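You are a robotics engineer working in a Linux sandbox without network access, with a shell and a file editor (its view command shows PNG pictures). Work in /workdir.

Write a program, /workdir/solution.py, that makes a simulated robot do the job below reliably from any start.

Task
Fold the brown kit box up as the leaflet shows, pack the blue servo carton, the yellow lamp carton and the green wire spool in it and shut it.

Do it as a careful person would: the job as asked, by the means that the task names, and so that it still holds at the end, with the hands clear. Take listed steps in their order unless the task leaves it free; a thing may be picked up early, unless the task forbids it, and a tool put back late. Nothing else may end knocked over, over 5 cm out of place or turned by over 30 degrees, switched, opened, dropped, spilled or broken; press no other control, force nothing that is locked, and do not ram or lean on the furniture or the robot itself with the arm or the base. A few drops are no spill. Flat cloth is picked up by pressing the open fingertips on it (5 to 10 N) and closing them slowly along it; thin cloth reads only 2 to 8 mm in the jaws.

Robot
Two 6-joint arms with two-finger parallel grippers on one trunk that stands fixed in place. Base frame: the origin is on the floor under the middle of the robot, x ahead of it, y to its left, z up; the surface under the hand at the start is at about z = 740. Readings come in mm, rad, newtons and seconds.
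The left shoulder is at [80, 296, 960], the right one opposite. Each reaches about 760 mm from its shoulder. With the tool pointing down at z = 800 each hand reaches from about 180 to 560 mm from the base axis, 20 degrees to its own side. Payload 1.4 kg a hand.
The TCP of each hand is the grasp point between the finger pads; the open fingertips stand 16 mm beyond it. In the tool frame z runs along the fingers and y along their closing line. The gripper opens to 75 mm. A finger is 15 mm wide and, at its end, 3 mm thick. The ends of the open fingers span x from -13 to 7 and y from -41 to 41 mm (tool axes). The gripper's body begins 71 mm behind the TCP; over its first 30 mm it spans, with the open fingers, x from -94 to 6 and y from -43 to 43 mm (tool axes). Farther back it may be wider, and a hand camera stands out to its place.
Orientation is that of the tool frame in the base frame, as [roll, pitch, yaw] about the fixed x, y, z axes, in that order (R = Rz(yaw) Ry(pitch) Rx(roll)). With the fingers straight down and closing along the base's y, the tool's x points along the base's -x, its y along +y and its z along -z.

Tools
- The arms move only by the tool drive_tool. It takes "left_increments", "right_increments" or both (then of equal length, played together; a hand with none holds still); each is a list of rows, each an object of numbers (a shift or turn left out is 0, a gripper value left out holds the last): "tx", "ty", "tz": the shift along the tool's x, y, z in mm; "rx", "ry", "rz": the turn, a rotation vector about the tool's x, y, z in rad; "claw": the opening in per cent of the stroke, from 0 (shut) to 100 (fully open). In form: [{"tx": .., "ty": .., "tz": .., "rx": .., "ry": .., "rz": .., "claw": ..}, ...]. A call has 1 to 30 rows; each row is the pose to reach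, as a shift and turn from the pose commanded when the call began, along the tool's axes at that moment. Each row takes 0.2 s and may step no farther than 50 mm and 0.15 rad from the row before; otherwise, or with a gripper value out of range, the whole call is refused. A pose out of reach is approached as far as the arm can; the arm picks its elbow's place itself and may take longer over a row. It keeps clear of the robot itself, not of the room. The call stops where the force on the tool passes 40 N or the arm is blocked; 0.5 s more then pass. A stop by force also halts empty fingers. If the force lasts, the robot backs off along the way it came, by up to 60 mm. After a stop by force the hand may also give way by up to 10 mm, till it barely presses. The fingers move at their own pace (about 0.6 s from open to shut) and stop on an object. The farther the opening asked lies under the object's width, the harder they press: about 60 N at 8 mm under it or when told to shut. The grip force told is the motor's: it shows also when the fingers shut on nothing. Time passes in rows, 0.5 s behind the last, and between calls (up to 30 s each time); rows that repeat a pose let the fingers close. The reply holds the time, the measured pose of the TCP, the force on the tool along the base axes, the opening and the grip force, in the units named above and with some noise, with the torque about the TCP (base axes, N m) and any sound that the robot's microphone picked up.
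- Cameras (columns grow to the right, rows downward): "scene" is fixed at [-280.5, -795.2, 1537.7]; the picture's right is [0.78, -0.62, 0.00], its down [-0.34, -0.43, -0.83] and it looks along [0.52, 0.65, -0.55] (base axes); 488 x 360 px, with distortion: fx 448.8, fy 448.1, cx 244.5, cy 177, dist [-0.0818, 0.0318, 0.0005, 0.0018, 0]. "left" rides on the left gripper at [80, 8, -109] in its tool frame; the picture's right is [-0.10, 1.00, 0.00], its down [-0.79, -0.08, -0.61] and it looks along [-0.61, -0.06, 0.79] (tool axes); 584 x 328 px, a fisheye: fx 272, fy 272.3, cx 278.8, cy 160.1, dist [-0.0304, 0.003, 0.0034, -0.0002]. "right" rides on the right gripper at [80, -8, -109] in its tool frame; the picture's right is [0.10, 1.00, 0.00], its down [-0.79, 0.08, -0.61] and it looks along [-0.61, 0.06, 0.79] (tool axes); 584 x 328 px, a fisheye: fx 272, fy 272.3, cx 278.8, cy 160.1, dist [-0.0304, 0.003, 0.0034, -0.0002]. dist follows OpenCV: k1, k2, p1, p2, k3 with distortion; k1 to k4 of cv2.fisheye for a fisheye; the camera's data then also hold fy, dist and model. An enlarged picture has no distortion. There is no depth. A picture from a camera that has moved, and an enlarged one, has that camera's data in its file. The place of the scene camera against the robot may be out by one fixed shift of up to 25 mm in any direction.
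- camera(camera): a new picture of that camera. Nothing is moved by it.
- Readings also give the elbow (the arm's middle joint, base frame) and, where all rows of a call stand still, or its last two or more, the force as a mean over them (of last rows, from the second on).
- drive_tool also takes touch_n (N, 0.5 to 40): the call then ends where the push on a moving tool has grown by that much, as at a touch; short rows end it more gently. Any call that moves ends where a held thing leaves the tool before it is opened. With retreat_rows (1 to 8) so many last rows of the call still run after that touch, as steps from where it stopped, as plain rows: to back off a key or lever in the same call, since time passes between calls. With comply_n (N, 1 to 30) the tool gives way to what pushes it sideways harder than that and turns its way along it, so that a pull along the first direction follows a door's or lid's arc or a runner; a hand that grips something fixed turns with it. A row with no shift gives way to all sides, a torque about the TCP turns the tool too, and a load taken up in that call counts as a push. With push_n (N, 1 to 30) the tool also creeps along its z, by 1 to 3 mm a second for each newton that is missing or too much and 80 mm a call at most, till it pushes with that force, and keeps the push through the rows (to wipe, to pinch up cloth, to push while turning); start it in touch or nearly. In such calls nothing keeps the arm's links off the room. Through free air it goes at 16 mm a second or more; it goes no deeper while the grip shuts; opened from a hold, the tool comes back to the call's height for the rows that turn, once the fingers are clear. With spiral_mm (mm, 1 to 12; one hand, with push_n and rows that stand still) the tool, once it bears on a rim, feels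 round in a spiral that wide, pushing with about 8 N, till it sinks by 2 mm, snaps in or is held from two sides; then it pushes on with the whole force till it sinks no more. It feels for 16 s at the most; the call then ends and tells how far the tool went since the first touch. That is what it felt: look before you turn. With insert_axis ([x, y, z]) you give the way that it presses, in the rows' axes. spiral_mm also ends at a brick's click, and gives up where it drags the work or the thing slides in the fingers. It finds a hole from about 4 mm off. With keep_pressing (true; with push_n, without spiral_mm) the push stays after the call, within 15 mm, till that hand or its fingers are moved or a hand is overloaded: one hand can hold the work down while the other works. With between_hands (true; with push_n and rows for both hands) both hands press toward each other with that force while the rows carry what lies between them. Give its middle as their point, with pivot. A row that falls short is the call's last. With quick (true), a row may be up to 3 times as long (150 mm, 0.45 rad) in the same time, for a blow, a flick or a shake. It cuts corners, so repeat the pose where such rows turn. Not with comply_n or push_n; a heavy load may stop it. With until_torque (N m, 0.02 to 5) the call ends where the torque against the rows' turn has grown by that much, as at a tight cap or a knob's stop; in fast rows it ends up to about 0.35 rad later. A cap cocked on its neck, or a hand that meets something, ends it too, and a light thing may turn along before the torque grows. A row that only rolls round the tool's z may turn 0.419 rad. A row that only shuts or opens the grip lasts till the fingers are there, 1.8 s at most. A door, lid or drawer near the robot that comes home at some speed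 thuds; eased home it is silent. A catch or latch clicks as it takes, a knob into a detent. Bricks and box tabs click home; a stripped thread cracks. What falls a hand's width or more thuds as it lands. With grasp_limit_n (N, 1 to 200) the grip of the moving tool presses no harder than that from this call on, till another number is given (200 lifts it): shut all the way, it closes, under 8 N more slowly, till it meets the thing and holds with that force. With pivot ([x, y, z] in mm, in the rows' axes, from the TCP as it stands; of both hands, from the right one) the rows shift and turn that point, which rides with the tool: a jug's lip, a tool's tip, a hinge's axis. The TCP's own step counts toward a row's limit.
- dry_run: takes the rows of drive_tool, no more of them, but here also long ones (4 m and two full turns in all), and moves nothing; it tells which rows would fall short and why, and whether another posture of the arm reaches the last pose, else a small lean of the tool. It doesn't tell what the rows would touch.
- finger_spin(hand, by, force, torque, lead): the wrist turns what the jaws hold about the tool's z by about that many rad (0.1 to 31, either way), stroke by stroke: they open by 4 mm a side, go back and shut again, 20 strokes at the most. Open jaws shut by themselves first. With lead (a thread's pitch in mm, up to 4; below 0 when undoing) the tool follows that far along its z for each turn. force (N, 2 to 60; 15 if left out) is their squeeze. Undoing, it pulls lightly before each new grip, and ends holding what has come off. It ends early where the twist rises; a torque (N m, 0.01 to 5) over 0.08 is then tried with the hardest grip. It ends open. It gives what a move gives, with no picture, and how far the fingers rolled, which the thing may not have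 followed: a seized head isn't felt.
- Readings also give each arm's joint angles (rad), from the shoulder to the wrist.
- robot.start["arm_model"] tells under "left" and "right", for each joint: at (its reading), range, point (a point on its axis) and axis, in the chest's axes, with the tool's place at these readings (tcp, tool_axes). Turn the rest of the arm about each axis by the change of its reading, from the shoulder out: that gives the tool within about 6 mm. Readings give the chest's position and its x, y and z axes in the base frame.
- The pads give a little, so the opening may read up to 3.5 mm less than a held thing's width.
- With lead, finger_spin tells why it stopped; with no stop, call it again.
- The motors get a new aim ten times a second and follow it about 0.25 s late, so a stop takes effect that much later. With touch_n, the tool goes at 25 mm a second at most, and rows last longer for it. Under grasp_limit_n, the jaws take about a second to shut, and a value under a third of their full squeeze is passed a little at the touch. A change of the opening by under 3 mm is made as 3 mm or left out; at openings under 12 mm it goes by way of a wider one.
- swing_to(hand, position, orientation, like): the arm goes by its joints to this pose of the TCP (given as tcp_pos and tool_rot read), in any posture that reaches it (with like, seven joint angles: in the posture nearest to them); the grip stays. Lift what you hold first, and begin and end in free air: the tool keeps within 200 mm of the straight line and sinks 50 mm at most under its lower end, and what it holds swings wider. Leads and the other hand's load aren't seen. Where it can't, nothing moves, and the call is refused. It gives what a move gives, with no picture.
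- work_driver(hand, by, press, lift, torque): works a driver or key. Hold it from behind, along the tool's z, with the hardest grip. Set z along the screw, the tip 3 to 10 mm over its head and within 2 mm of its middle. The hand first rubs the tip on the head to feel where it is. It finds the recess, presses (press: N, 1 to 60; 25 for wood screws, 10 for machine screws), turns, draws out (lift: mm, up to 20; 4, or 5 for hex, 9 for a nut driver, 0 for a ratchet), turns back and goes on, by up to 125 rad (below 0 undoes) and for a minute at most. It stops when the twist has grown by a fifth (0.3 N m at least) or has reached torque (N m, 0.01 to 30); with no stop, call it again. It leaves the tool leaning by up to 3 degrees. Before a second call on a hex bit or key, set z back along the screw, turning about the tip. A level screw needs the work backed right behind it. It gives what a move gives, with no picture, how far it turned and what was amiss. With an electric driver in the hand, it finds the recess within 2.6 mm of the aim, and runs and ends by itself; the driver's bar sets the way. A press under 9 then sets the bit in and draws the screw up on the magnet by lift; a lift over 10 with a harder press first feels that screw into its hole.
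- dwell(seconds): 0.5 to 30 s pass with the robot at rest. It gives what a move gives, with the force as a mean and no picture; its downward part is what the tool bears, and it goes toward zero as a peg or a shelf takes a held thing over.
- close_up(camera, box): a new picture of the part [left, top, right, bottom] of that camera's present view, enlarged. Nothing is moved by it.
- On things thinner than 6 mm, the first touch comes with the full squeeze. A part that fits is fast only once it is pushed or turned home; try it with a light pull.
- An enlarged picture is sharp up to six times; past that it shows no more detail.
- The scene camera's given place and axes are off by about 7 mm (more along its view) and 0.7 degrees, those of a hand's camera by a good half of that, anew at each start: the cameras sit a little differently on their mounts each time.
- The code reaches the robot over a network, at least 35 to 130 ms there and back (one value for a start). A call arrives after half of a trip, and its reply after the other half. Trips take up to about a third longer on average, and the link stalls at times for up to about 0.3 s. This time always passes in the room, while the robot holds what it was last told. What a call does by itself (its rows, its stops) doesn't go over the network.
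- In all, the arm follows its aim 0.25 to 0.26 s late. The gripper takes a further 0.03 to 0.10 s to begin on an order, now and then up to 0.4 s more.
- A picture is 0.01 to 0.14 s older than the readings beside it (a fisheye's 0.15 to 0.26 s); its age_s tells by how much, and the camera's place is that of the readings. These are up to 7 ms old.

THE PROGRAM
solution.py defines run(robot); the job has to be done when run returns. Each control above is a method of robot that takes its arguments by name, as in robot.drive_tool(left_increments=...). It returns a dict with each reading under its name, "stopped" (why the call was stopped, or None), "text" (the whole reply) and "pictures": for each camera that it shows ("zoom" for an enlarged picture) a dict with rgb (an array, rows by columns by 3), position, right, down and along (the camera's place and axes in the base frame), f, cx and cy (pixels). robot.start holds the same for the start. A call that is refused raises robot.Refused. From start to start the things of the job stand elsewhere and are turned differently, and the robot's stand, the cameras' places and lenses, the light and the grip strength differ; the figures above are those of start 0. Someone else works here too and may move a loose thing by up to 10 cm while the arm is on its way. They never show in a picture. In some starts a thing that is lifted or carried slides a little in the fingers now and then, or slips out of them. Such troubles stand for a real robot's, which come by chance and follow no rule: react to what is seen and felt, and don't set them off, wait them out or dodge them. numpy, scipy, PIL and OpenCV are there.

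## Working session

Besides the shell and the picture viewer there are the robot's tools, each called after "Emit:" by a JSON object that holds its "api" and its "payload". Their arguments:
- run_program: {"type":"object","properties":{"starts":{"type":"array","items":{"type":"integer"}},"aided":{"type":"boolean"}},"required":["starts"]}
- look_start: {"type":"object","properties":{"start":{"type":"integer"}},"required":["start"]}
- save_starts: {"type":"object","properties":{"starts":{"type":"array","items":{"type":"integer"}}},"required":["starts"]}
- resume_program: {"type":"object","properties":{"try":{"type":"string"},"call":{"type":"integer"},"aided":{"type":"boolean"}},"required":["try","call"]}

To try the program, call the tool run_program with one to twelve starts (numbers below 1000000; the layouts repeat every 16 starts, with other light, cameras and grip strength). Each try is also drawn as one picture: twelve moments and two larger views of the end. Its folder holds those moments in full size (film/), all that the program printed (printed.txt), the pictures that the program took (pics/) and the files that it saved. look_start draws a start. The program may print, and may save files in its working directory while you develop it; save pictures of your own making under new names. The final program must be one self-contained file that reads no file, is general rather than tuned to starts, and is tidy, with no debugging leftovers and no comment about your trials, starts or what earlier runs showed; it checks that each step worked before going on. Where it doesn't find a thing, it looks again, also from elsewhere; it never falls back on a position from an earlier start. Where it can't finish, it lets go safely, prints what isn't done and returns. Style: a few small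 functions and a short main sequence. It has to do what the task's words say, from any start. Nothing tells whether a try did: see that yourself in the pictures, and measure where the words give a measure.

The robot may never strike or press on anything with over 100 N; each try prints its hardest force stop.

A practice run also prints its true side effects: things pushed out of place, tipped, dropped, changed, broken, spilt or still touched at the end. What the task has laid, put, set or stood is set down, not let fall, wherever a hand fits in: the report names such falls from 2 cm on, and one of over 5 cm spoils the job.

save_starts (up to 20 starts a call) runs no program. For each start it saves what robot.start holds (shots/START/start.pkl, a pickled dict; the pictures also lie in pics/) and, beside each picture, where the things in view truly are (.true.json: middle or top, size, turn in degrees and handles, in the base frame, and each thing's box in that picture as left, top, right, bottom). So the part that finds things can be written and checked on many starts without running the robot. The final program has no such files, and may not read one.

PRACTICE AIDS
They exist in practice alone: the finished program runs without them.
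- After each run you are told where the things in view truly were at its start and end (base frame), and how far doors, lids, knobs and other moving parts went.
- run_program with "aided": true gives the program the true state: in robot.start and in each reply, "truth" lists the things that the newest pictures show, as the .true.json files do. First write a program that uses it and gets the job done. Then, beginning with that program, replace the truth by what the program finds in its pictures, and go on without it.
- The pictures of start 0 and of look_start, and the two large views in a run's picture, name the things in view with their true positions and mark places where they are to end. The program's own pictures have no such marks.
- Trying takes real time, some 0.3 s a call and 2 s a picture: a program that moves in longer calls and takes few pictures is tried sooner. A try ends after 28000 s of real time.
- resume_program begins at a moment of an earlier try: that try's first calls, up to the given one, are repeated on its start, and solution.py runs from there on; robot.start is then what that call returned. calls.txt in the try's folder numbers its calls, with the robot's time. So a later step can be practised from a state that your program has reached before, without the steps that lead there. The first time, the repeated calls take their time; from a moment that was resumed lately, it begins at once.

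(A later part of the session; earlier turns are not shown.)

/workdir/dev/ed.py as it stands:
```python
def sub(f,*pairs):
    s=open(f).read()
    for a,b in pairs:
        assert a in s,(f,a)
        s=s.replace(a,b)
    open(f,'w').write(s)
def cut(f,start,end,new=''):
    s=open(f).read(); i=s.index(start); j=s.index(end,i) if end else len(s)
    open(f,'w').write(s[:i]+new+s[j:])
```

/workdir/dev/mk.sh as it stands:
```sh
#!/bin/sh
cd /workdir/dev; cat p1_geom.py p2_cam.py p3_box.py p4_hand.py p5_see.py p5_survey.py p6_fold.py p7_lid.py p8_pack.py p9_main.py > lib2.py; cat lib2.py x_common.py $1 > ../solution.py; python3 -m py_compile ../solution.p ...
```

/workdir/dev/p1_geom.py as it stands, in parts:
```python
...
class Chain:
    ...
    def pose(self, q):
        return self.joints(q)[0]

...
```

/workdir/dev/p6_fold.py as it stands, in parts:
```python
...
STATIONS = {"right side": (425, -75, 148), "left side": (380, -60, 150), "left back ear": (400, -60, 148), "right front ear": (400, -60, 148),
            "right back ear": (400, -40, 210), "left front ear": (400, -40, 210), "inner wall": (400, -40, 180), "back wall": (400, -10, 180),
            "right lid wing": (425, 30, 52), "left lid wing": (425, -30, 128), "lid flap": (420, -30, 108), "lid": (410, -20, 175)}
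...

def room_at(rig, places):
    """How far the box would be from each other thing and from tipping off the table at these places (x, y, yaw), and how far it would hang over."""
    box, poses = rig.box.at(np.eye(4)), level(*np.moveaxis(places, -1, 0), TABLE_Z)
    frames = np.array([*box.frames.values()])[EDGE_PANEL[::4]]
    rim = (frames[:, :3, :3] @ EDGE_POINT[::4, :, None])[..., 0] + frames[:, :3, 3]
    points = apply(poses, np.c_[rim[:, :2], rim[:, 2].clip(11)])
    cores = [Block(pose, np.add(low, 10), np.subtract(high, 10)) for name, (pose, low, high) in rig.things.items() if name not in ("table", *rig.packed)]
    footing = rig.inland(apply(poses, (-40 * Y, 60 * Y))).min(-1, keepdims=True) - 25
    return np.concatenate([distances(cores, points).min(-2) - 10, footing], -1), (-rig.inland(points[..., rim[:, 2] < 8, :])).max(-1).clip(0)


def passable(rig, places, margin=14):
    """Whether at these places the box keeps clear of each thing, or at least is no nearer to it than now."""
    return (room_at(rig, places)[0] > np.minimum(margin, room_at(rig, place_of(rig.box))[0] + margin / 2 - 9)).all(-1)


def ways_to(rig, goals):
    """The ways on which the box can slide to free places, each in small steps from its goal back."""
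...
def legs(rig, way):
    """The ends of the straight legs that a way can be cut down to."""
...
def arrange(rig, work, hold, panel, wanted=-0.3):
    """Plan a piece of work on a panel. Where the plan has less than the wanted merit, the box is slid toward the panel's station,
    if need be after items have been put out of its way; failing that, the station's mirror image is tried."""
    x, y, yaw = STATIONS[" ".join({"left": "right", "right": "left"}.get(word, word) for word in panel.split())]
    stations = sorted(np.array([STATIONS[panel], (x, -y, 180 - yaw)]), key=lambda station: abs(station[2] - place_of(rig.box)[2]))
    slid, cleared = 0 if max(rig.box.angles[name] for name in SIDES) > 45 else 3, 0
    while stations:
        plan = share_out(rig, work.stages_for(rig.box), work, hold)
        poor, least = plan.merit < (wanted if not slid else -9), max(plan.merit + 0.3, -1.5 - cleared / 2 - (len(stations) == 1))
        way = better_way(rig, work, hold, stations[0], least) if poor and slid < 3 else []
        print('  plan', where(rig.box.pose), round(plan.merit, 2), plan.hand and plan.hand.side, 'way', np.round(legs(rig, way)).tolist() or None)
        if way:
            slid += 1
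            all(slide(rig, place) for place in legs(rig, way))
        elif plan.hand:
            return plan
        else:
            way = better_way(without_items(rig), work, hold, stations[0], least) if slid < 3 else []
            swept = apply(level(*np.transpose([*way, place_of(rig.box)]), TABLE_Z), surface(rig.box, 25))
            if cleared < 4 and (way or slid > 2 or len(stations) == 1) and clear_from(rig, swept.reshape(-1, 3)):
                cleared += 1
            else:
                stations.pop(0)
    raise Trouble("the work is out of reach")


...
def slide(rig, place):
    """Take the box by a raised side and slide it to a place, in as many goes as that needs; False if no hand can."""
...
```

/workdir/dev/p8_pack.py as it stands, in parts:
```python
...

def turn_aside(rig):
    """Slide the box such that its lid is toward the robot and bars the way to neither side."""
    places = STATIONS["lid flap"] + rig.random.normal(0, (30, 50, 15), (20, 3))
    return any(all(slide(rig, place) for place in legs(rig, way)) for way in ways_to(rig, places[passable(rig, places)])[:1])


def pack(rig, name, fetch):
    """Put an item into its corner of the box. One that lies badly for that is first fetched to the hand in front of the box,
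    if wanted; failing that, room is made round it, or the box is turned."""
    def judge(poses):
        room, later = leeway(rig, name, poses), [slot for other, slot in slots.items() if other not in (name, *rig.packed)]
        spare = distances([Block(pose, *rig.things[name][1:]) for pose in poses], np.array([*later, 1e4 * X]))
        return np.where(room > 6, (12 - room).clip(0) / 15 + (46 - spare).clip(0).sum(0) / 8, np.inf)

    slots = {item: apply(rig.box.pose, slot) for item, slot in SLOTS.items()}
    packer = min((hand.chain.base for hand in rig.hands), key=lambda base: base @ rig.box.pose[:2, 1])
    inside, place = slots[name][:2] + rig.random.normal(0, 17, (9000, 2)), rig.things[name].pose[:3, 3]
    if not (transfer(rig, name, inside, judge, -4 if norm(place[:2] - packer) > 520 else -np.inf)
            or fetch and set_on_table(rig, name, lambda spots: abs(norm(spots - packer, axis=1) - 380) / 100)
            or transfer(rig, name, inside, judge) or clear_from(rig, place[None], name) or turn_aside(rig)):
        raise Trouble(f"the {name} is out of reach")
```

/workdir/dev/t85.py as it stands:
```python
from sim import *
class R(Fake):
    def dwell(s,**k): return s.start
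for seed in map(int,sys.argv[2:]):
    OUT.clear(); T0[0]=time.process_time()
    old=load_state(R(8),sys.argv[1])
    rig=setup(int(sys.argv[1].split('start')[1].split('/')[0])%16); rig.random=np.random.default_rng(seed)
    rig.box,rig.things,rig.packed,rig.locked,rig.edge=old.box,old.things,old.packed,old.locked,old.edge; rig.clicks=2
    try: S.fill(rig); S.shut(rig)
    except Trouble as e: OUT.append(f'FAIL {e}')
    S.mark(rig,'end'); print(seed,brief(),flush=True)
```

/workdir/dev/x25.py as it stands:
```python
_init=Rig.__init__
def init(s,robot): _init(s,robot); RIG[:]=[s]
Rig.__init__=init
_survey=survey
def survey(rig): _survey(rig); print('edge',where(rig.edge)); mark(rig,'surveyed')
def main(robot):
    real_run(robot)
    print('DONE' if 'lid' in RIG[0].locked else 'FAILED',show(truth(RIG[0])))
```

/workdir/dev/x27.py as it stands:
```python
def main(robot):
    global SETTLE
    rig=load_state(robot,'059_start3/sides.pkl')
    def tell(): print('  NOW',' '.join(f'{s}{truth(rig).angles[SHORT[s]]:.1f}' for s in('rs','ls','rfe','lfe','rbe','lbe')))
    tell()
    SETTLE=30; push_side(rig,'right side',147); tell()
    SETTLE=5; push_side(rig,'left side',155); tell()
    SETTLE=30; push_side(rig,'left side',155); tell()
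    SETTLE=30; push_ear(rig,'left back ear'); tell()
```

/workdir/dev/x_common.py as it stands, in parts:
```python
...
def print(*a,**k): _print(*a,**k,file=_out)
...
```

```bash
cd /workdir/dev; export OMP_NUM_THREADS=1; cat > e5.py <<'EOF'
from ed import *
cut('p8_pack.py','def turn_aside(rig):','def pack(rig','''def turn_toward(rig, point):
    """Slide the box such that it opens to the side on which a point lies; False if it cannot be got there."""
    station = STATIONS["lid"] if point[1] > rig.box.pose[1, 3] else mirrored(STATIONS["lid"])
    places = station + rig.random.normal(0, (45, 70, 20), (80, 3)) * np.linspace(0, 2, 80)[:, None]
    return any(all(slide(rig, place) for place in legs(rig, way)) for way in ways_to(rig, places[passable(rig, places)])[:1])


''')
sub('p8_pack.py',("or turn_aside(rig)):","or turn_toward(rig, place)):"))
sub('p6_fold.py',
 ('''def room_at(rig, places):''','''def mirrored(place):
    return np.multiply(place, (1, -1, -1)) + (0, 0, 180)


def room_at(rig, places):'''),
 ('''    x, y, yaw = STATIONS[" ".join({"left": "right", "right": "left"}.get(word, word) for word in panel.split())]
    stations = sorted(np.array([STATIONS[panel], (x, -y, 180 - yaw)]), key''','''    twin = " ".join({"left": "right", "right": "left"}.get(word, word) for word in panel.split())
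    stations = sorted(np.array([STATIONS[panel], mirrored(STATIONS[twin])]), key'''))
EOF
python3 e5.py; ./mk.sh x25.py; sed -n '/^def turn_toward/,$p' p8_pack.py | head -12
(python3 t85.py 076_start40/wings.pkl 0 1 2 > t85a.txt 2>&1 &); python3 t85.py 076_start40/end.pkl 0 1 2; sleep 30; cat t85a.txt
```

```text
def turn_toward(rig, point):
    """Slide the box such that it opens to the side on which a point lies; False if it cannot be got there."""
    station = STATIONS["lid"] if point[1] > rig.box.pose[1, 3] else mirrored(STATIONS["lid"])
    places = station + rig.random.normal(0, (45, 70, 20), (80, 3)) * np.linspace(0, 2, 80)[:, None]
    return any(all(slide(rig, place) for place in legs(rig, way)) for way in ways_to(rig, places[passable(rig, places)])[:1])


def pack(rig, name, fetch):
    """Put an item into its corner of the box. One that lies badly for that is first fetched to the hand in front of the box,
    if wanted; failing that, room is made round it, or the box is turned."""
    def judge(poses):
        room, later = leeway(rig, name, poses), [slot for other, slot in slots.items() if other not in (name, *rig.packed)]
0  Ty-inf Ty-1.94 Ty-inf Ty-2.67 Ty-inf Ty-inf~~~~ Ty-3.82 Tg-inf Tg-2.05 Tg-inf Tg-1.76 Tg-inf Tg-inf~~~~~ Tg-0.21 SH:0.7r MARK end t292 cpu21
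1  Ty-inf Ty-2.46 Ty-inf Ty-1.73 Ty-inf Ty-inf~~~ Ty-3.57L Tg-inf Tg-2.09 Tg-inf Tg-1.99 Tg-inf Tg-inf~~~~~ Tg0.34 SH:0.7r MARK end t261 cpu20
2  Ty-inf Ty-2.19 Ty-inf Ty-2.3 Ty-inf Ty-inf~~~~ Ty-1.51 Tg-inf Tg-2.17 Tg-inf Tg-2.24 Tg-inf Tg-inf~~~~~ Tg0.28 SH:0.7r MARK end t276 cpu19
0 :X>[386,-15,180]~~:0.9r Tb-1.86L Ty-inf Ty-3.06 Ty-inf Ty-2.03 Ty-inf Ty-inf~~~~ Ty-2.62 Tg-inf Tg-2.31 Tg-inf Tg-2.14 Tg-inf Tg-inf~~~~~ Tg0.35 SH:0.7r MARK end t349 cpu28
1 :X>[385,-18,173]~~:0.8r Tb-2.03L Ty-inf Ty-3.08 Ty-inf Ty-2.18 Ty-inf Ty-inf~~~~ Ty-1.93 Tg-inf Tg-2.22 Tg-inf Tg-2.39 Tg-inf Tg-inf~~~~~ Tg0.51 SH:0.7r MARK end t363 cpu26
2 :X>[384,-16,175]~~:0.9r Tb-2.15L Ty-inf Ty-2.76 Ty-inf Ty-2.61 Ty-inf Ty-inf~~~~ Ty-1.87 Tg-inf Tg-2.1 Tg-inf Tg-2.14 Tg-inf Tg-inf~~~~~ Tg0.36 SH:0.7r MARK end t339 cpu27
```

```bash
cd /workdir/dev; export OMP_NUM_THREADS=1; cat x25.py - > x27.py <<'EOF'
_pack=pack; FORCED=[]
def pack(rig,name,fetch):
    if name.startswith('green') and not FORCED and int(abs(rig.robot.start['left_tcp_pos'][1])*10)%5==0:
        FORCED.append(1); print('FORCED turn',turn_toward(rig,(400,-400)))
    _pack(rig,name,fetch)
EOF
./mk.sh x25.py; (timeout 300 python3 sim.py 13 > s13.txt 2>&1 &); timeout 300 python3 sim.py 4 | cut -c1-700; sleep 15; cut -c1-700 s13.txt
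```

```text
4  PRrs:1.0r PRrs:1.0r PRrs:1.0r TUrs:0.1r PUrs:0.9l PRls:1.0r PRls:1.0r PRls:1.0r TUls:0.1r PUls:0.5r PUlbe:X>[381,-188,124]~:-1.1r PUrfe:0.2l PUrbe:X Tg-6.57 Tb-4.69 Ty-8.33L:X Tg-inf Ty-inf Tb-inf:X Tg-2.48 Ty-8.9:X Ty-inf Tg-inf !TROUBLE the work is out of reach! PUrbe:X Ty-3.79L:X Ty-6.06 Tg-5.44 Tb-inf:X>[451,27,166]~~:-1.6r PUlfe:X>[309,-142,132]~:-0.0r PRiw:0.7l PRiw:0.7l PRiw:0.7l RO:-1.1l>[406,5,157]~:0.2l SE:1.0l PRlf:0.8r PRlf:0.8r PRlf:0.9r RAL:X:X>[404,-25,-3]~~~:0.5l TWrlw:X>[429,13,45]~:-0.2l TWllw:X>[431,-32,132]~~:0.5r TWlf:X>[437,-12,103]~:0.3l:X>[411,-19,174]~~:0.2r Tb-1.8 Ty-inf Ty-inf Ty-8.42 Tg-2.43 SH:0.2r MARK end t1015 cpu245
13  PRls:0.9r PRls:0.9r PRls:0.9r PRls:0.9r TUls:0.5r PUls:0.5r PRrs:X>[296,-134,133]~:0.4r PRrs:0.4r PRrs:0.4r PRrs:0.4r>[330,-95,136]~:0.9r TUrs:-0.9l PUrs:X>[328,-82,133]~:-0.8l PUlbe:-0.8r>[328,-50,159]~:0.1r PUrfe:-0.5l>[324,-44,141]~:0.5l PUrbe:X Tg-inf Ty-1.46 Tb-3.08:X Tg-inf:X>[460,26,41]~~~:0.2l PUlfe:0.7r PRiw:0.4r>[421,31,-2]~:0.7r PRiw:0.7r PRiw:0.7r RO:-0.5r>[424,26,-1]~:0.2r SE:0.9r PRlf:X>[386,-37,-17]~:0.7l PRlf:0.7l PRlf:0.7l RAL:0.1l TWrlw:X>[441,24,47]~:-0.2l TWllw:X>[432,-19,127]~~:-0.1r TWlf:X>[438,-34,102]~:0.3l:X>[410,-13,176]~~:-0.0r Tb-1.59 Ty-2.19 Tg-inf Tg-inf Tg-inf~~~ Tg0.44 SH:0.8l MARK end t972 cpu200
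```

```bash
cd /workdir/dev; head -8 top.py fake.py | cut -c1-160; export OMP_NUM_THREADS=1; (nohup python3 sim.py 20 36 52 68 0 1 2 3 5 6 7 > sA.txt 2>&1 &); (nohup python3 sim.py 29 45 61 8 9 10 11 12 14 15 > sB.txt 2>&1 &); sleep 8; ./mk.sh x27.py; tail -8 ../solution.py
```

```text
==> top.py <==
from fake import *
import layouts,cv2
globals().update({k:v for k,v in S.__dict__.items() if not k.startswith('__') and k!='print'})
LEAF=pickle.load(open('leaflets.pkl','rb'))
K=.36
def px(p): p=np.asarray(p); return np.stack([(560-p[...,1])*K,(900-p[...,0])*K],-1).round().astype(int)
def canvas(tag):
    im=np.full((int(800*K),int(1120*K),3),255,'u1')

==> fake.py <==
"""kinematic stand-in for the robot: catches coding errors, refusals and reach problems"""
import sys,pickle,importlib.util,numpy as np
from scipy.spatial.transform import Rotation
spec=importlib.util.spec_from_file_location('sol','/workdir/solution.py'); S=importlib.util.module_from_spec(spec); spec.loader.exec_module(S)
class Fake:
    class Refused(Exception): pass
    def __init__(s,i=2):
        s.start=pickle.load(open(f'/workdir/shots/{i}/start.pkl','rb')); s.r=dict(s.start); s.r['stopped']=None; s.r['text']=''; s.r.pop('truth',None); s.t=0; s
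def main(robot):
    real_run(robot)
    print('DONE' if 'lid' in RIG[0].locked else 'FAILED',show(truth(RIG[0])))
_pack=pack; FORCED=[]
def pack(rig,name,fetch):
    if name.startswith('green') and not FORCED and int(abs(rig.robot.start['left_tcp_pos'][1])*10)%5==0:
        FORCED.append(1); print('FORCED turn',turn_toward(rig,(400,-400)))
    _pack(rig,name,fetch)
```

Emit:
{"api": "run_program", "payload": {"starts": [52,61,56,58,59,50,62,48,51,53,60,63], "aided": true}}

```text
start 52: the program ran to its end; ended at 1543 s after 738 calls; force stops 5, the hardest at 46 N; side effects: none; picture: runs/077_start52/film.png
truly, at the start (base frame, mm): brown kit box middle [353.0, -169.0, 741.0], turned 99.0 degrees; blue servo carton middle [555.0, 88.0, 751.0], turned 178.0 degrees; brown kit box inside top [351.0, -170.0, 743.0], turned 99.0 degrees; yellow lamp carton middle [606.0, -60.0, 750.0], turned -84.0 degrees; green wire spool middle [462.0, 25.0, 751.0], turned 73.0 degrees; brown kit box left side middle [370.0, -284.0, 741.0], turned to 0.0 degrees (shut 90.0, open 0.0); brown kit box left back ear middle [266.0, -299.0, 741.0], turned to 0.0 degrees (shut 90.0, open 0.0); brown kit box right side middle [335.0, -55.0, 741.0], turned to 0.0 degrees (shut 90.0, open 0.0); box leaflet middle [492.0, -411.0, 873.0], turned -143.0 degrees; brown kit box back wall middle [248.0, -185.0, 741.0], turned to -0.0 degrees (shut 90.0, open 0.0); brown kit box left front ear middle [476.0, -267.0, 741.0], turned to -0.0 degrees (shut 90.0, open 0.0); brown kit box right front ear middle [441.0, -39.0, 741.0], turned to -0.0 degrees (shut 90.0, open 0.0); brown kit box front wall middle [457.0, -153.0, 741.0], turned to -0.0 degrees (shut 90.0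, open 0.0); brown kit box right back ear middle [231.0, -71.0, 741.0], turned to 0.0 degrees (shut 90.0, open 0.0); brown kit box wall top middle [484.0, -149.0, 741.0], turned to -0.0 degrees (shut 90.0, open 0.0); brown kit box left lid wing middle [162.0, -305.0, 741.0], turned to 0.0 degrees (shut 90.0, open 0.0)
truly, at the end (base frame, mm): brown kit box middle [139.0, 378.0, 57.0], turned 48.0 degrees; blue servo carton middle [582.0, 152.0, 751.0], turned 169.0 degrees; brown kit box inside top [140.0, 377.0, 55.0], turned 48.0 degrees; yellow lamp carton middle [656.0, 225.0, 750.0], turned -17.0 degrees; green wire spool middle [440.0, -223.0, 751.0], turned 137.0 degrees; box leaflet middle [492.0, -413.0, 873.0], turned -144.0 degrees
truly, parts that move: brown kit box left side turns from 90 (shut) to 0 (open) degrees: 0 at the start, 0 to 160.9 on the way, 92 at the end; brown kit box left back ear turns from 90 (shut) to 0 (open) degrees: 0 at the start, -78.7 to 150.2 on the way, 87.2 at the end; brown kit box right side turns from 90 (shut) to 0 (open) degrees: 0 at the start, 0 to 160.1 on the way, 75.1 at the end; brown kit box back wall turns from 90 (shut) to 0 (open) degrees: -0 at the start, -2.6 to 0.6 on the way, -2.6 at the end; brown kit box left front ear turns from 90 (shut) to 0 (open) degrees: -0 at the start, -78.7 to 170.4 on the way, 101.6 at the end; brown kit box right front ear turns from 90 (shut) to 0 (open) degrees: -0 at the start, -76.2 to 161.7 on the way, 91.3 at the end; brown kit box front wall turns from 90 (shut) to 0 (open) degrees: -0 at the start, -0.1 to 92.5 on the way, 44.2 at the end; brown kit box right back ear turns from 90 (shut) to 0 (open) degrees: 0 at the start, -76.1 to 154.7 on the way, 90.4 at the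 end

start 61: the program ran to its end; ended at 1843 s after 899 calls; force stops 1, the hardest at 40 N; side effects: none; picture: runs/077_start61/film.png
truly, at the start (base frame, mm): brown kit box middle [274.0, -165.0, 741.0], turned 140.0 degrees; blue servo carton middle [517.0, -147.0, 751.0], turned -57.0 degrees; brown kit box inside top [273.0, -166.0, 743.0], turned 140.0 degrees; yellow lamp carton middle [533.0, 35.0, 750.0], turned 95.0 degrees; green wire spool middle [473.0, -219.0, 751.0], turned -54.0 degrees; brown kit box right front ear middle [254.0, -8.0, 741.0], turned to -0.0 degrees (shut 90.0, open 0.0); brown kit box wall top middle [359.0, -63.0, 741.0], turned to -0.0 degrees (shut 90.0, open 0.0); brown kit box inner wall middle [377.0, -42.0, 741.0], turned to 0.0 degrees (shut 90.0, open 0.0); brown kit box front wall middle [342.0, -84.0, 741.0], turned to -0.0 degrees (shut 90.0, open 0.0); brown kit box right side middle [185.0, -91.0, 741.0], turned to 0.0 degrees (shut 90.0, open 0.0); brown kit box left back ear middle [295.0, -320.0, 741.0], turned to 0.0 degrees (shut 90.0, open 0.0); brown kit box left side middle [363.0, -239.0, 741.0], turned to 0.0 degrees (shut 90.0, open 0.0); brown kit box back wall middle [206.0, -246.0, 741.0], turned to -0.0 degrees (shut 90.0, open 0.0); box leaflet middle [350.0, -481.0, 873.0], turned -144.0 degrees; brown kit box left lid wing middle [220.0, -393.0, 741.0], turned to 0.0 degrees (shut 90.0, open 0.0); brown kit box lid middle [142.0, -323.0, 741.0], turned to 0.0 degrees (shut 90.0, open 0.0)
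truly, at the end (base frame, mm): brown kit box middle [412.0, 9.0, 741.0], turned 6.0 degrees; brown kit box inside top [412.0, 10.0, 743.0], turned 6.0 degrees; box leaflet middle [350.0, -481.0, 873.0], turned -144.0 degrees; brown kit box left back ear middle [339.0, 79.0, 766.0], turned to 89.4 degrees (shut 90.0, open 0.0); brown kit box back wall middle [403.0, 91.0, 766.0], turned to 87.4 degrees (shut 90.0, open 0.0); brown kit box wall top middle [421.0, -69.0, 789.0], turned to 93.0 degrees (shut 90.0, open 0.0); brown kit box front wall middle [421.0, -73.0, 766.0], turned to 89.4 degrees (shut 90.0, open 0.0); brown kit box inner wall middle [421.0, -66.0, 766.0], turned to 86.2 degrees (shut 90.0, open 0.0); brown kit box lid flap middle [420.0, -61.0, 767.0], turned to 86.0 degrees (shut 90.0, open 0.0)
truly, parts that move: brown kit box right front ear turns from 90 (shut) to 0 (open) degrees: -0 at the start, -65.8 to 158.4 on the way, 89.6 at the end; brown kit box wall top turns from 90 (shut) to 0 (open) degrees: -0 at the start, -0 to 98.5 on the way, 93 at the end; brown kit box inner wall turns from 90 (shut) to 0 (open) degrees: 0 at the start, -0.3 to 110.6 on the way, 86.2 at the end; brown kit box front wall turns from 90 (shut) to 0 (open) degrees: -0 at the start, -0.1 to 90.6 on the way, 89.4 at the end; brown kit box right side turns from 90 (shut) to 0 (open) degrees: 0 at the start, 0 to 158.5 on the way, 90.1 at the end; brown kit box left back ear turns from 90 (shut) to 0 (open) degrees: 0 at the start, -74.6 to 153.6 on the way, 89.4 at the end; brown kit box left side turns from 90 (shut) to 0 (open) degrees: 0 at the start, 0 to 159.7 on the way, 89.5 at the end; brown kit box back wall turns from 90 (shut) to 0 (open) degrees: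 -0 at the start, -0.9 to 90.5 on the way, 87.4 at the end

start 56: the program ran to its end; ended at 1760 s after 892 calls; force stops 0; side effects: none; picture: runs/077_start56/film.png
truly, at the start (base frame, mm): brown kit box middle [351.0, -79.0, 741.0], turned 173.0 degrees; blue servo carton middle [587.0, 241.0, 751.0], turned -69.0 degrees; brown kit box inside top [351.0, -81.0, 743.0], turned 173.0 degrees; yellow lamp carton middle [341.0, 196.0, 750.0], turned 100.0 degrees; green wire spool middle [387.0, 321.0, 751.0], turned 171.0 degrees; brown kit box right side middle [236.0, -66.0, 741.0], turned to 0.0 degrees (shut 90.0, open 0.0); brown kit box right front ear middle [249.0, 41.0, 741.0], turned to -0.0 degrees (shut 90.0, open 0.0); brown kit box front wall middle [363.0, 26.0, 741.0], turned to -0.0 degrees (shut 90.0, open 0.0); brown kit box wall top middle [366.0, 53.0, 741.0], turned to -0.0 degrees (shut 90.0, open 0.0); brown kit box right back ear middle [224.0, -170.0, 741.0], turned to 0.0 degrees (shut 90.0, open 0.0); brown kit box inner wall middle [369.0, 80.0, 741.0], turned to 0.0 degrees (shut 90.0, open 0.0); brown kit box back wall middle [339.0, -184.0, 741.0], turned to -0.0 degrees (shut 90.0, open 0.0); brown kit box left side middle [466.0, -93.0, 741.0], turned to 0.0 degrees (shut 90.0, open 0.0); brown kit box left front ear middle [478.0, 14.0, 741.0], turned to -0.0 degrees (shut 90.0, open 0.0); brown kit box right lid wing middle [222.0, -275.0, 741.0], turned to 0.0 degrees (shut 90.0, open 0.0); brown kit box left back ear middle [453.0, -197.0, 741.0], turned to 0.0 degrees (shut 90.0, open 0.0)
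truly, at the end (base frame, mm): brown kit box middle [353.0, 34.0, 741.0], turned 173.0 degrees; blue servo carton middle [587.0, 241.0, 751.0], turned -69.0 degrees; brown kit box inside top [353.0, 33.0, 743.0], turned 173.0 degrees; green wire spool middle [387.0, 321.0, 751.0], turned 171.0 degrees; brown kit box lid flap middle [318.0, -266.0, 741.0], turned to 0.0 degrees (shut 90.0, open 0.0); brown kit box right lid wing middle [224.0, -161.0, 742.0], turned to 0.1 degrees (shut 90.0, open 0.0); brown kit box inner wall middle [367.0, 162.0, 772.0], turned to 1.6 degrees (shut 90.0, open 0.0); brown kit box lid middle [329.0, -170.0, 742.0], turned to -0.1 degrees (shut 90.0, open 0.0); brown kit box wall top middle [368.0, 163.0, 745.0], turned to 91.8 degrees (shut 90.0, open 0.0); brown kit box right front ear middle [298.0, 118.0, 767.0], turned to 93.8 degrees (shut 90.0, open 0.0); brown kit box left lid wing middle [434.0, -186.0, 742.0], turned to 0.2 degrees (shut 90.0, open 0.0); brown kit box front wall middle [365.0, 140.0, 742.0], turned to 0.0 degrees (shut 90.0, open 0.0); brown kit box left front ear middle [423.0, 103.0, 765.0], turned to 93.6 degrees (shut 90.0, open 0.0); brown kit box back wall middle [341.0, -71.0, 742.0], turned to 0.0 degrees (shut 90.0, open 0.0); brown kit box right side middle [261.0, 45.0, 766.0], turned to 86.6 degrees (shut 90.0, open 0.0); brown kit box right back ear middle [279.0, -33.0, 767.0], turned to 95.9 degrees (shut 90.0, open 0.0)
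truly, parts that move: brown kit box right side turns from 90 (shut) to 0 (open) degrees: 0 at the start, 0 to 151.7 on the way, 86.6 at the end; brown kit box right front ear turns from 90 (shut) to 0 (open) degrees: -0 at the start, -43.2 to 158.7 on the way, 93.8 at the end; brown kit box front wall turns from 90 (shut) to 0 (open) degrees: -0 at the start, -0.2 to 10.2 on the way, 0 at the end; brown kit box wall top turns from 90 (shut) to 0 (open) degrees: -0 at the start, -0 to 157.6 on the way, 91.8 at the end; brown kit box right back ear turns from 90 (shut) to 0 (open) degrees: 0 at the start, -48.5 to 164.8 on the way, 95.9 at the end; brown kit box inner wall turns from 90 (shut) to 0 (open) degrees: 0 at the start, -0.9 to 13.7 on the way, 1.6 at the end; brown kit box back wall turns from 90 (shut) to 0 (open) degrees: -0 at the start, -0.6 to 0.2 on the way, 0 at the end; brown kit box left side turns from 90 (shut) to 0 (open) degrees: 0 at the start, 0 to 160.2 on the way, 91.9 at the end

start 58: the program ran to its end; ended at 1570 s after 753 calls; force stops 0; side effects: none; picture: runs/077_start58/film.png
truly, at the start (base frame, mm): brown kit box middle [427.0, -77.0, 741.0], turned 147.0 degrees; blue servo carton middle [511.0, 313.0, 751.0], turned -129.0 degrees; brown kit box inside top [426.0, -79.0, 743.0], turned 147.0 degrees; yellow lamp carton middle [604.0, 153.0, 750.0], turned 167.0 degrees; green wire spool middle [429.0, 167.0, 751.0], turned 92.0 degrees; brown kit box right back ear middle [273.0, -102.0, 741.0], turned to 0.0 degrees (shut 90.0, open 0.0); brown kit box right side middle [330.0, -14.0, 741.0], turned to 0.0 degrees (shut 90.0, open 0.0); brown kit box right lid wing middle [224.0, -194.0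, 741.0], turned to 0.0 degrees (shut 90.0, open 0.0); brown kit box back wall middle [369.0, -166.0, 741.0], turned to -0.0 degrees (shut 90.0, open 0.0); brown kit box lid middle [314.0, -250.0, 741.0], turned to 0.0 degrees (shut 90.0, open 0.0); brown kit box right front ear middle [389.0, 76.0, 741.0], turned to -0.0 degrees (shut 90.0, open 0.0); folded orange t-shirt middle [-9.0, 588.0, 771.0], turned 1.0 degrees; brown kit box front wall middle [485.0, 11.0, 741.0], turned to -0.0 degrees (shut 90.0, open 0.0); folded orange t-shirt middle [-12.0, 580.0, 750.0], turned -1.0 degrees; brown kit box wall top middle [500.0, 34.0, 741.0], turned to -0.0 degrees (shut 90.0, open 0.0); brown kit box left back ear middle [466.0, -229.0, 741.0], turned to 0.0 degrees (shut 90.0, open 0.0)
truly, at the end (base frame, mm): brown kit box middle [410.0, -9.0, 741.0], turned 174.0 degrees; blue servo carton middle [449.0, -41.0, 754.0], turned 117.0 degrees; brown kit box inside top [410.0, -10.0, 743.0], turned 174.0 degrees; yellow lamp carton middle [371.0, -35.0, 753.0], turned 129.0 degrees; green wire spool middle [409.0, 22.0, 754.0], turned 86.0 degrees; folded orange t-shirt middle [-9.0, 588.0, 771.0], turned 1.0 degrees; brown kit box right back ear middle [338.0, -80.0, 766.0], turned to 89.6 degrees (shut 90.0, open 0.0); folded orange t-shirt middle [-12.0, 580.0, 750.0], turned -1.0 degrees; brown kit box back wall middle [402.0, -91.0, 766.0], turned to 87.5 degrees (shut 90.0, open 0.0); brown kit box right front ear middle [355.0, 76.0, 766.0], turned to 89.6 degrees (shut 90.0, open 0.0); brown kit box wall top middle [418.0, 69.0, 789.0], turned to 90.7 degrees (shut 90.0, open 0.0); brown kit box front wall middle [418.0, 73.0, 766.0], turned to 89.4 degrees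 (shut 90.0, open 0.0); brown kit box inner wall middle [417.0, 66.0, 766.0], turned to 88.5 degrees (shut 90.0, open 0.0); brown kit box lid flap middle [417.0, 61.0, 767.0], turned to 86.0 degrees (shut 90.0, open 0.0)
truly, parts that move: brown kit box right back ear turns from 90 (shut) to 0 (open) degrees: 0 at the start, -76.2 to 162.5 on the way, 89.6 at the end; brown kit box right side turns from 90 (shut) to 0 (open) degrees: 0 at the start, 0 to 160.2 on the way, 89.4 at the end; brown kit box right lid wing turns from 90 (shut) to 0 (open) degrees: 0 at the start, 0 to 149.9 on the way, 88.1 at the end; brown kit box back wall turns from 90 (shut) to 0 (open) degrees: -0 at the start, -0.3 to 90.7 on the way, 87.5 at the end; brown kit box lid turns from 90 (shut) to 0 (open) degrees: 0 at the start, -0.2 to 93.6 on the way, 93.6 at the end; brown kit box right front ear turns from 90 (shut) to 0 (open) degrees: -0 at the start, -76.2 to 165.4 on the way, 89.6 at the end; brown kit box front wall turns from 90 (shut) to 0 (open) degrees: -0 at the start, -0.2 to 90.7 on the way, 89.4 at the end; brown kit box wall top turns from 90 (shut) to 0 (open) degrees: -0 at the start, -0 to 97.7 on the way, 90.7 at the end

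start 59: the program ran to its end; ended at 1647 s after 800 calls; force stops 0; side effects: none; picture: runs/077_start59/film.png
truly, at the start (base frame, mm): brown kit box middle [454.0, -115.0, 741.0], turned 175.0 degrees; blue servo carton middle [437.0, 182.0, 751.0], turned 101.0 degrees; brown kit box inside top [454.0, -117.0, 743.0], turned 175.0 degrees; yellow lamp carton middle [548.0, 289.0, 750.0], turned 94.0 degrees; green wire spool middle [694.0, 224.0, 751.0], turned 87.0 degrees; brown kit box right side middle [339.0, -106.0, 741.0], turned to 0.0 degrees (shut 90.0, open 0.0); brown kit box right back ear middle [331.0, -211.0, 741.0], turned to 0.0 degrees (shut 90.0, open 0.0); brown kit box right front ear middle [348.0, 1.0, 741.0], turned to -0.0 degrees (shut 90.0, open 0.0); folded orange t-shirt middle [-9.0, 588.0, 771.0], turned 1.0 degrees; brown kit box right lid wing middle [332.0, -315.0, 741.0], turned to 0.0 degrees (shut 90.0, open 0.0); brown kit box back wall middle [446.0, -220.0, 741.0], turned to -0.0 degrees (shut 90.0, open 0.0); brown kit box front wall middle [463.0, -9.0, 741.0], turned to -0.0 degrees (shut 90.0, open 0.0); folded orange t-shirt middle [-12.0, 580.0, 750.0], turned -1.0 degrees; brown kit box wall top middle [465.0, 18.0, 741.0], turned to -0.0 degrees (shut 90.0, open 0.0); brown kit box inner wall middle [467.0, 45.0, 741.0], turned to 0.0 degrees (shut 90.0, open 0.0); brown kit box lid middle [438.0, -321.0, 741.0], turned to 0.0 degrees (shut 90.0, open 0.0)
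truly, at the end (base frame, mm): brown kit box middle [405.0, -11.0, 741.0], turned 174.0 degrees; blue servo carton middle [440.0, -47.0, 754.0], turned -124.0 degrees; brown kit box inside top [405.0, -13.0, 743.0], turned 174.0 degrees; yellow lamp carton middle [359.0, -23.0, 753.0], turned 107.0 degrees; brown kit box right back ear middle [332.0, -82.0, 766.0], turned to 89.4 degrees (shut 90.0, open 0.0); brown kit box back wall middle [396.0, -93.0, 766.0], turned to 87.5 degrees (shut 90.0, open 0.0); brown kit box right front ear middle [351.0, 73.0, 766.0], turned to 89.6 degrees (shut 90.0, open 0.0); brown kit box wall top middle [413.0, 67.0, 789.0], turned to 90.7 degrees (shut 90.0, open 0.0); brown kit box front wall middle [413.0, 70.0, 766.0], turned to 89.4 degrees (shut 90.0, open 0.0); brown kit box inner wall middle [412.0, 63.0, 766.0], turned to 88.5 degrees (shut 90.0, open 0.0); brown kit box lid flap middle [412.0, 59.0, 766.0], turned to 85.8 degrees (shut 90.0, open 0.0)
truly, parts that move: brown kit box right side turns from 90 (shut) to 0 (open) degrees: 0 at the start, 0 to 159.9 on the way, 89.4 at the end; brown kit box right back ear turns from 90 (shut) to 0 (open) degrees: 0 at the start, -75.3 to 164.6 on the way, 89.4 at the end; brown kit box right front ear turns from 90 (shut) to 0 (open) degrees: -0 at the start, -75.3 to 162.4 on the way, 89.6 at the end; brown kit box right lid wing turns from 90 (shut) to 0 (open) degrees: 0 at the start, 0 to 152.3 on the way, 87.9 at the end; brown kit box back wall turns from 90 (shut) to 0 (open) degrees: -0 at the start, -0.5 to 90.7 on the way, 87.5 at the end; brown kit box front wall turns from 90 (shut) to 0 (open) degrees: -0 at the start, -0.1 to 90.6 on the way, 89.4 at the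 end; brown kit box wall top turns from 90 (shut) to 0 (open) degrees: -0 at the start, -0.1 to 98.6 on the way, 90.7 at the end; brown kit box inner wall turns from 90 (shut) to 0 (open) degrees: 0 at the start, -1.5 to 110.4 on the way, 88.5 at the end

start 50: the program ran to its end; ended at 1682 s after 811 calls; force stops 1, the hardest at 40 N; side effects: none; picture: runs/077_start50/film.png
truly, at the start (base frame, mm): brown kit box middle [414.0, -106.0, 741.0], turned -162.0 degrees; blue servo carton middle [397.0, 198.0, 751.0], turned -97.0 degrees; brown kit box inside top [414.0, -108.0, 743.0], turned -162.0 degrees; yellow lamp carton middle [583.0, 174.0, 750.0], turned 151.0 degrees; green wire spool middle [484.0, 276.0, 751.0], turned 77.0 degrees; brown kit box right front ear middle [271.0, -38.0, 741.0], turned to -0.0 degrees (shut 90.0, open 0.0); brown kit box right side middle [303.0, -141.0, 741.0], turned to 0.0 degrees (shut 90.0, open 0.0); brown kit box front wall middle [382.0, -5.0, 741.0], turned to -0.0 degrees (shut 90.0, open 0.0); brown kit box right back ear middle [335.0, -241.0, 741.0], turned to 0.0 degrees (shut 90.0, open 0.0); brown kit box wall top middle [374.0, 21.0, 741.0], turned to -0.0 degrees (shut 90.0, open 0.0); brown kit box inner wall middle [366.0, 47.0, 741.0], turned to 0.0 degrees (shut 90.0, open 0.0); brown kit box back wall middle [446.0, -207.0, 741.0], turned to -0.0 degrees (shut 90.0, open 0.0); folded orange t-shirt middle [-9.0, 588.0, 771.0], turned 1.0 degrees; folded orange t-shirt middle [-12.0, 580.0, 750.0], turned -1.0 degrees; brown kit box left front ear middle [492.0, 31.0, 741.0], turned to -0.0 degrees (shut 90.0, open 0.0); brown kit box right lid wing middle [376.0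, -338.0, 741.0], turned to 0.0 degrees (shut 90.0, open 0.0)
truly, at the end (base frame, mm): brown kit box middle [413.0, -8.0, 741.0], turned 174.0 degrees; brown kit box inside top [413.0, -10.0, 743.0], turned 174.0 degrees; yellow lamp carton middle [373.0, -31.0, 753.0], turned 121.0 degrees; green wire spool middle [420.0, 23.0, 754.0], turned 74.0 degrees; brown kit box right back ear middle [340.0, -79.0, 766.0], turned to 89.5 degrees (shut 90.0, open 0.0); brown kit box back wall middle [404.0, -91.0, 766.0], turned to 87.4 degrees (shut 90.0, open 0.0); brown kit box wall top middle [421.0, 70.0, 790.0], turned to 88.7 degrees (shut 90.0, open 0.0); brown kit box front wall middle [422.0, 73.0, 766.0], turned to 89.4 degrees (shut 90.0, open 0.0); brown kit box inner wall middle [421.0, 66.0, 766.0], turned to 90.5 degrees (shut 90.0, open 0.0); brown kit box left back ear middle [469.0, -93.0, 766.0], turned to 89.5 degrees (shut 90.0, open 0.0); brown kit box lid flap middle [420.0, 61.0, 768.0], turned to 86.4 degrees (shut 90.0, open 0.0)
truly, parts that move: brown kit box right front ear turns from 90 (shut) to 0 (open) degrees: -0 at the start, -72.1 to 163.3 on the way, 89.6 at the end; brown kit box right side turns from 90 (shut) to 0 (open) degrees: 0 at the start, 0 to 158.9 on the way, 89.3 at the end; brown kit box front wall turns from 90 (shut) to 0 (open) degrees: -0 at the start, -0.1 to 90.6 on the way, 89.4 at the end; brown kit box right back ear turns from 90 (shut) to 0 (open) degrees: 0 at the start, -72.1 to 161.7 on the way, 89.5 at the end; brown kit box wall top turns from 90 (shut) to 0 (open) degrees: -0 at the start, -0.1 to 97.8 on the way, 88.7 at the end; brown kit box inner wall turns from 90 (shut) to 0 (open) degrees: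 0 at the start, -1.4 to 108.9 on the way, 90.5 at the end; brown kit box back wall turns from 90 (shut) to 0 (open) degrees: -0 at the start, -1 to 90.6 on the way, 87.4 at the end; brown kit box left front ear turns from 90 (shut) to 0 (open) degrees: -0 at the start, -31.1 to 154.8 on the way, 89.6 at the end

start 62: the program ran to its end; ended at 1610 s after 776 calls; force stops 0; side effects: none; picture: runs/077_start62/film.png
truly, at the start (base frame, mm): brown kit box middle [446.0, 89.0, 741.0], turned 163.0 degrees; blue servo carton middle [598.0, 291.0, 751.0], turned 156.0 degrees; brown kit box inside top [445.0, 87.0, 743.0], turned 163.0 degrees; yellow lamp carton middle [733.0, 261.0, 750.0], turned 98.0 degrees; green wire spool middle [669.0, 389.0, 751.0], turned 15.0 degrees; brown kit box right back ear middle [304.0, 23.0, 741.0], turned to 0.0 degrees (shut 90.0, open 0.0); brown kit box right lid wing middle [282.0, -79.0, 741.0], turned to 0.0 degrees (shut 90.0, open 0.0); brown kit box right front ear middle [368.0, 226.0, 741.0], turned to -0.0 degrees (shut 90.0, open 0.0); brown kit box right side middle [335.0, 124.0, 741.0], turned to -0.0 degrees (shut 90.0, open 0.0); brown kit box back wall middle [414.0, -12.0, 741.0], turned to -0.0 degrees (shut 90.0, open 0.0); brown kit box lid middle [384.0, -108.0, 741.0], turned to -0.0 degrees (shut 90.0, open 0.0); brown kit box wall top middle [486.0, 216.0, 741.0], turned to -0.0 degrees (shut 90.0, open 0.0); brown kit box front wall middle [478.0, 190.0, 741.0], turned to -0.0 degrees (shut 90.0, open 0.0); brown kit box inner wall middle [494.0, 241.0, 741.0], turned to 0.0 degrees (shut 90.0, open 0.0); brown kit box lid flap middle [355.0, -200.0, 741.0], turned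 to 0.0 degrees (shut 90.0, open 0.0); brown kit box left back ear middle [524.0, -46.0, 741.0], turned to 0.0 degrees (shut 90.0, open 0.0)
truly, at the end (base frame, mm): brown kit box middle [408.0, -7.0, 741.0], turned 175.0 degrees; brown kit box inside top [407.0, -8.0, 743.0], turned 175.0 degrees; brown kit box right back ear middle [336.0, -79.0, 766.0], turned to 89.4 degrees (shut 90.0, open 0.0); brown kit box back wall middle [400.0, -89.0, 766.0], turned to 87.4 degrees (shut 90.0, open 0.0); brown kit box wall top middle [415.0, 72.0, 790.0], turned to 81.1 degrees (shut 90.0, open 0.0); brown kit box front wall middle [415.0, 75.0, 766.0], turned to 89.5 degrees (shut 90.0, open 0.0); brown kit box left back ear middle [465.0, -90.0, 765.0], turned to 89.4 degrees (shut 90.0, open 0.0); brown kit box inner wall middle [414.0, 68.0, 767.0], turned to 97.9 degrees (shut 90.0, open 0.0); brown kit box lid flap middle [414.0, 63.0, 767.0], turned to 86.0 degrees (shut 90.0, open 0.0)
truly, parts that move: brown kit box right back ear turns from 90 (shut) to 0 (open) degrees: 0 at the start, -93.3 to 162.4 on the way, 89.4 at the end; brown kit box right lid wing turns from 90 (shut) to 0 (open) degrees: 0 at the start, 0 to 152.2 on the way, 89 at the end; brown kit box right front ear turns from 90 (shut) to 0 (open) degrees: -0 at the start, -71.8 to 157.8 on the way, 89.6 at the end; brown kit box right side turns from 90 (shut) to 0 (open) degrees: -0 at the start, -0 to 158.8 on the way, 89.4 at the end; brown kit box back wall turns from 90 (shut) to 0 (open) degrees: -0 at the start, -1.2 to 90.7 on the way, 87.4 at the end; brown kit box lid turns from 90 (shut) to 0 (open) degrees: -0 at the start, -0.3 to 93.7 on the way, 93.7 at the end; brown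 kit box wall top turns from 90 (shut) to 0 (open) degrees: -0 at the start, -0 to 98.6 on the way, 81.1 at the end; brown kit box front wall turns from 90 (shut) to 0 (open) degrees: -0 at the start, -0.2 to 90.6 on the way, 89.5 at the end

start 48: the program ran to its end; ended at 183 s after 100 calls; force stops 0; side effects: none; picture: runs/077_start48/film.png
truly, at the start (base frame, mm): brown kit box middle [432.0, -23.0, 741.0], turned 163.0 degrees; blue servo carton middle [386.0, 298.0, 751.0], turned 152.0 degrees; brown kit box inside top [432.0, -25.0, 743.0], turned 163.0 degrees; yellow lamp carton middle [528.0, 266.0, 750.0], turned -165.0 degrees; green wire spool middle [699.0, 191.0, 751.0], turned -28.0 degrees; brown kit box right back ear middle [290.0, -89.0, 741.0], turned to 0.0 degrees (shut 90.0, open 0.0); brown kit box right side middle [322.0, 11.0, 741.0], turned to 0.0 degrees (shut 90.0, open 0.0); brown kit box right lid wing middle [269.0, -192.0, 741.0], turned to 0.0 degrees (shut 90.0, open 0.0); brown kit box back wall middle [400.0, -124.0, 741.0], turned to -0.0 degrees (shut 90.0, open 0.0); brown kit box right front ear middle [354.0, 114.0, 741.0], turned to -0.0 degrees (shut 90.0, open 0.0); brown kit box lid middle [370.0, -220.0, 741.0], turned to 0.0 degrees (shut 90.0, open 0.0); brown kit box inner wall middle [480.0, 129.0, 741.0], turned to 0.0 degrees (shut 90.0, open 0.0); brown kit box wall top middle [472.0, 104.0, 741.0], turned to -0.0 degrees (shut 90.0, open 0.0); brown kit box front wall middle [464.0, 77.0, 741.0], turned to -0.0 degrees (shut 90.0, open 0.0); brown kit box left back ear middle [511.0, -158.0, 741.0], turned to 0.0 degrees (shut 90.0, open 0.0); brown kit box left side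 middle [542.0, -58.0, 741.0], turned to 0.0 degrees (shut 90.0, open 0.0)
truly, at the end (base frame, mm): brown kit box middle [432.0, -23.0, 741.0], turned 163.0 degrees; blue servo carton middle [386.0, 298.0, 751.0], turned 152.0 degrees; brown kit box inside top [432.0, -25.0, 743.0], turned 163.0 degrees; yellow lamp carton middle [528.0, 266.0, 750.0], turned -165.0 degrees; green wire spool middle [699.0, 191.0, 751.0], turned -28.0 degrees; brown kit box lid flap middle [342.0, -312.0, 741.0], turned to 0.0 degrees (shut 90.0, open 0.0); brown kit box right lid wing middle [269.0, -192.0, 741.0], turned to 0.0 degrees (shut 90.0, open 0.0); brown kit box lid middle [370.0, -220.0, 741.0], turned to 0.0 degrees (shut 90.0, open 0.0); brown kit box left lid wing middle [470.0, -255.0, 741.0], turned to 0.0 degrees (shut 90.0, open 0.0); brown kit box right front ear middle [354.0, 114.0, 741.0], turned to -0.0 degrees (shut 90.0, open 0.0); folded orange t-shirt middle [-9.0, 588.0, 771.0], turned 1.0 degrees; brown kit box right back ear middle [290.0, -89.0, 741.0], turned to 0.0 degrees (shut 90.0, open 0.0); brown kit box back wall middle [400.0, -124.0, 741.0], turned to -0.0 degrees (shut 90.0, open 0.0); folded orange t-shirt middle [-12.0, 580.0, 750.0], turned -1.0 degrees; brown kit box inner wall middle [480.0, 129.0, 741.0], turned to 0.0 degrees (shut 90.0, open 0.0); brown kit box left back ear middle [511.0, -158.0, 741.0], turned to 0.0 degrees (shut 90.0, open 0.0)
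truly, parts that move: brown kit box right back ear turns from 90 (shut) to 0 (open) degrees: 0 at the start, 0 to 0 on the way, 0 at the end; brown kit box right side turns from 90 (shut) to 0 (open) degrees: 0 at the start, 0 to 0 on the way, 0 at the end; brown kit box right lid wing turns from 90 (shut) to 0 (open) degrees: 0 at the start, 0 to 0 on the way, 0 at the end; brown kit box back wall turns from 90 (shut) to 0 (open) degrees: -0 at the start, -0 to -0 on the way, -0 at the end; brown kit box right front ear turns from 90 (shut) to 0 (open) degrees: -0 at the start, -0 to -0 on the way, -0 at the end; brown kit box lid turns from 90 (shut) to 0 (open) degrees: 0 at the start, 0 to 0 on the way, 0 at the end; brown kit box inner wall turns from 90 (shut) to 0 (open) degrees: 0 at the start, 0 to 0 on the way, 0 at the end; brown kit box wall top turns from 90 (shut) to 0 (open) degrees: -0 at the start, -0 to -0 on the way, -0 at the end

start 51: the program ran to its end; ended at 1639 s after 793 calls; force stops 1, the hardest at 40 N; side effects: none; picture: runs/077_start51/film.png
truly, at the start (base frame, mm): brown kit box middle [404.0, -113.0, 741.0], turned 167.0 degrees; blue servo carton middle [562.0, 172.0, 751.0], turned -151.0 degrees; brown kit box inside top [404.0, -115.0, 743.0], turned 167.0 degrees; yellow lamp carton middle [562.0, 286.0, 750.0], turned 54.0 degrees; green wire spool middle [420.0, 173.0, 751.0], turned -69.0 degrees; brown kit box right side middle [292.0, -87.0, 741.0], turned to 0.0 degrees (shut 90.0, open 0.0); brown kit box right back ear middle [268.0, -189.0, 741.0], turned to 0.0 degrees (shut 90.0, open 0.0); brown kit box back wall middle [380.0, -216.0, 741.0], turned to -0.0 degrees (shut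 90.0, open 0.0); brown kit box right front ear middle [317.0, 18.0, 741.0], turned to -0.0 degrees (shut 90.0, open 0.0); brown kit box front wall middle [429.0, -10.0, 741.0], turned to -0.0 degrees (shut 90.0, open 0.0); brown kit box wall top middle [435.0, 16.0, 741.0], turned to -0.0 degrees (shut 90.0, open 0.0); brown kit box right lid wing middle [254.0, -293.0, 741.0], turned to 0.0 degrees (shut 90.0, open 0.0); brown kit box inner wall middle [441.0, 43.0, 741.0], turned to 0.0 degrees (shut 90.0, open 0.0); brown kit box left side middle [517.0, -140.0, 741.0], turned to 0.0 degrees (shut 90.0, open 0.0); brown kit box lid middle [357.0, -314.0, 741.0], turned to 0.0 degrees (shut 90.0, open 0.0); brown kit box left back ear middle [493.0, -242.0, 741.0], turned to 0.0 degrees (shut 90.0, open 0.0)
truly, at the end (base frame, mm): brown kit box middle [407.0, -16.0, 741.0], turned 175.0 degrees; blue servo carton middle [439.0, -47.0, 754.0], turned -162.0 degrees; brown kit box inside top [407.0, -17.0, 743.0], turned 175.0 degrees; green wire spool middle [411.0, 7.0, 754.0], turned -66.0 degrees; brown kit box right back ear middle [335.0, -88.0, 766.0], turned to 89.4 degrees (shut 90.0, open 0.0); brown kit box back wall middle [399.0, -98.0, 766.0], turned to 87.5 degrees (shut 90.0, open 0.0); brown kit box right front ear middle [352.0, 68.0, 766.0], turned to 89.6 degrees (shut 90.0, open 0.0); brown kit box wall top middle [414.0, 63.0, 790.0], turned to 90.1 degrees (shut 90.0, open 0.0); folded orange t-shirt middle [-59.0, 588.0, 771.0], turned 1.0 degrees; brown kit box left back ear middle [464.0, -100.0, 765.0], turned to 89.4 degrees (shut 90.0, open 0.0); brown kit box front wall middle [414.0, 66.0, 766.0], turned to 89.4 degrees (shut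 90.0, open 0.0); brown kit box inner wall middle [414.0, 59.0, 766.0], turned to 89.1 degrees (shut 90.0, open 0.0)
truly, parts that move: brown kit box right side turns from 90 (shut) to 0 (open) degrees: 0 at the start, 0 to 159.5 on the way, 89.6 at the end; brown kit box right back ear turns from 90 (shut) to 0 (open) degrees: 0 at the start, -74.1 to 168.1 on the way, 89.4 at the end; brown kit box back wall turns from 90 (shut) to 0 (open) degrees: -0 at the start, -0.6 to 90.8 on the way, 87.5 at the end; brown kit box right front ear turns from 90 (shut) to 0 (open) degrees: -0 at the start, -74.1 to 161.4 on the way, 89.6 at the end; brown kit box front wall turns from 90 (shut) to 0 (open) degrees: -0 at the start, -0.3 to 90.6 on the way, 89.4 at the end; brown kit box wall top turns from 90 (shut) to 0 (open) degrees: -0 at the start, -0 to 98.3 on the way, 90.1 at the end; brown kit box right lid wing turns from 90 (shut) to 0 (open) degrees: 0 at the start, 0 to 150.6 on the way, 88.2 at the end; brown kit box inner wall turns from 90 (shut) to 0 (open) degrees: 0 at the start, -1.1 to 112.6 on the way, 89.1 at the end

start 53: the program ran to its end; ended at 1901 s after 912 calls; force stops 1, the hardest at 40 N; side effects: none; picture: runs/077_start53/film.png
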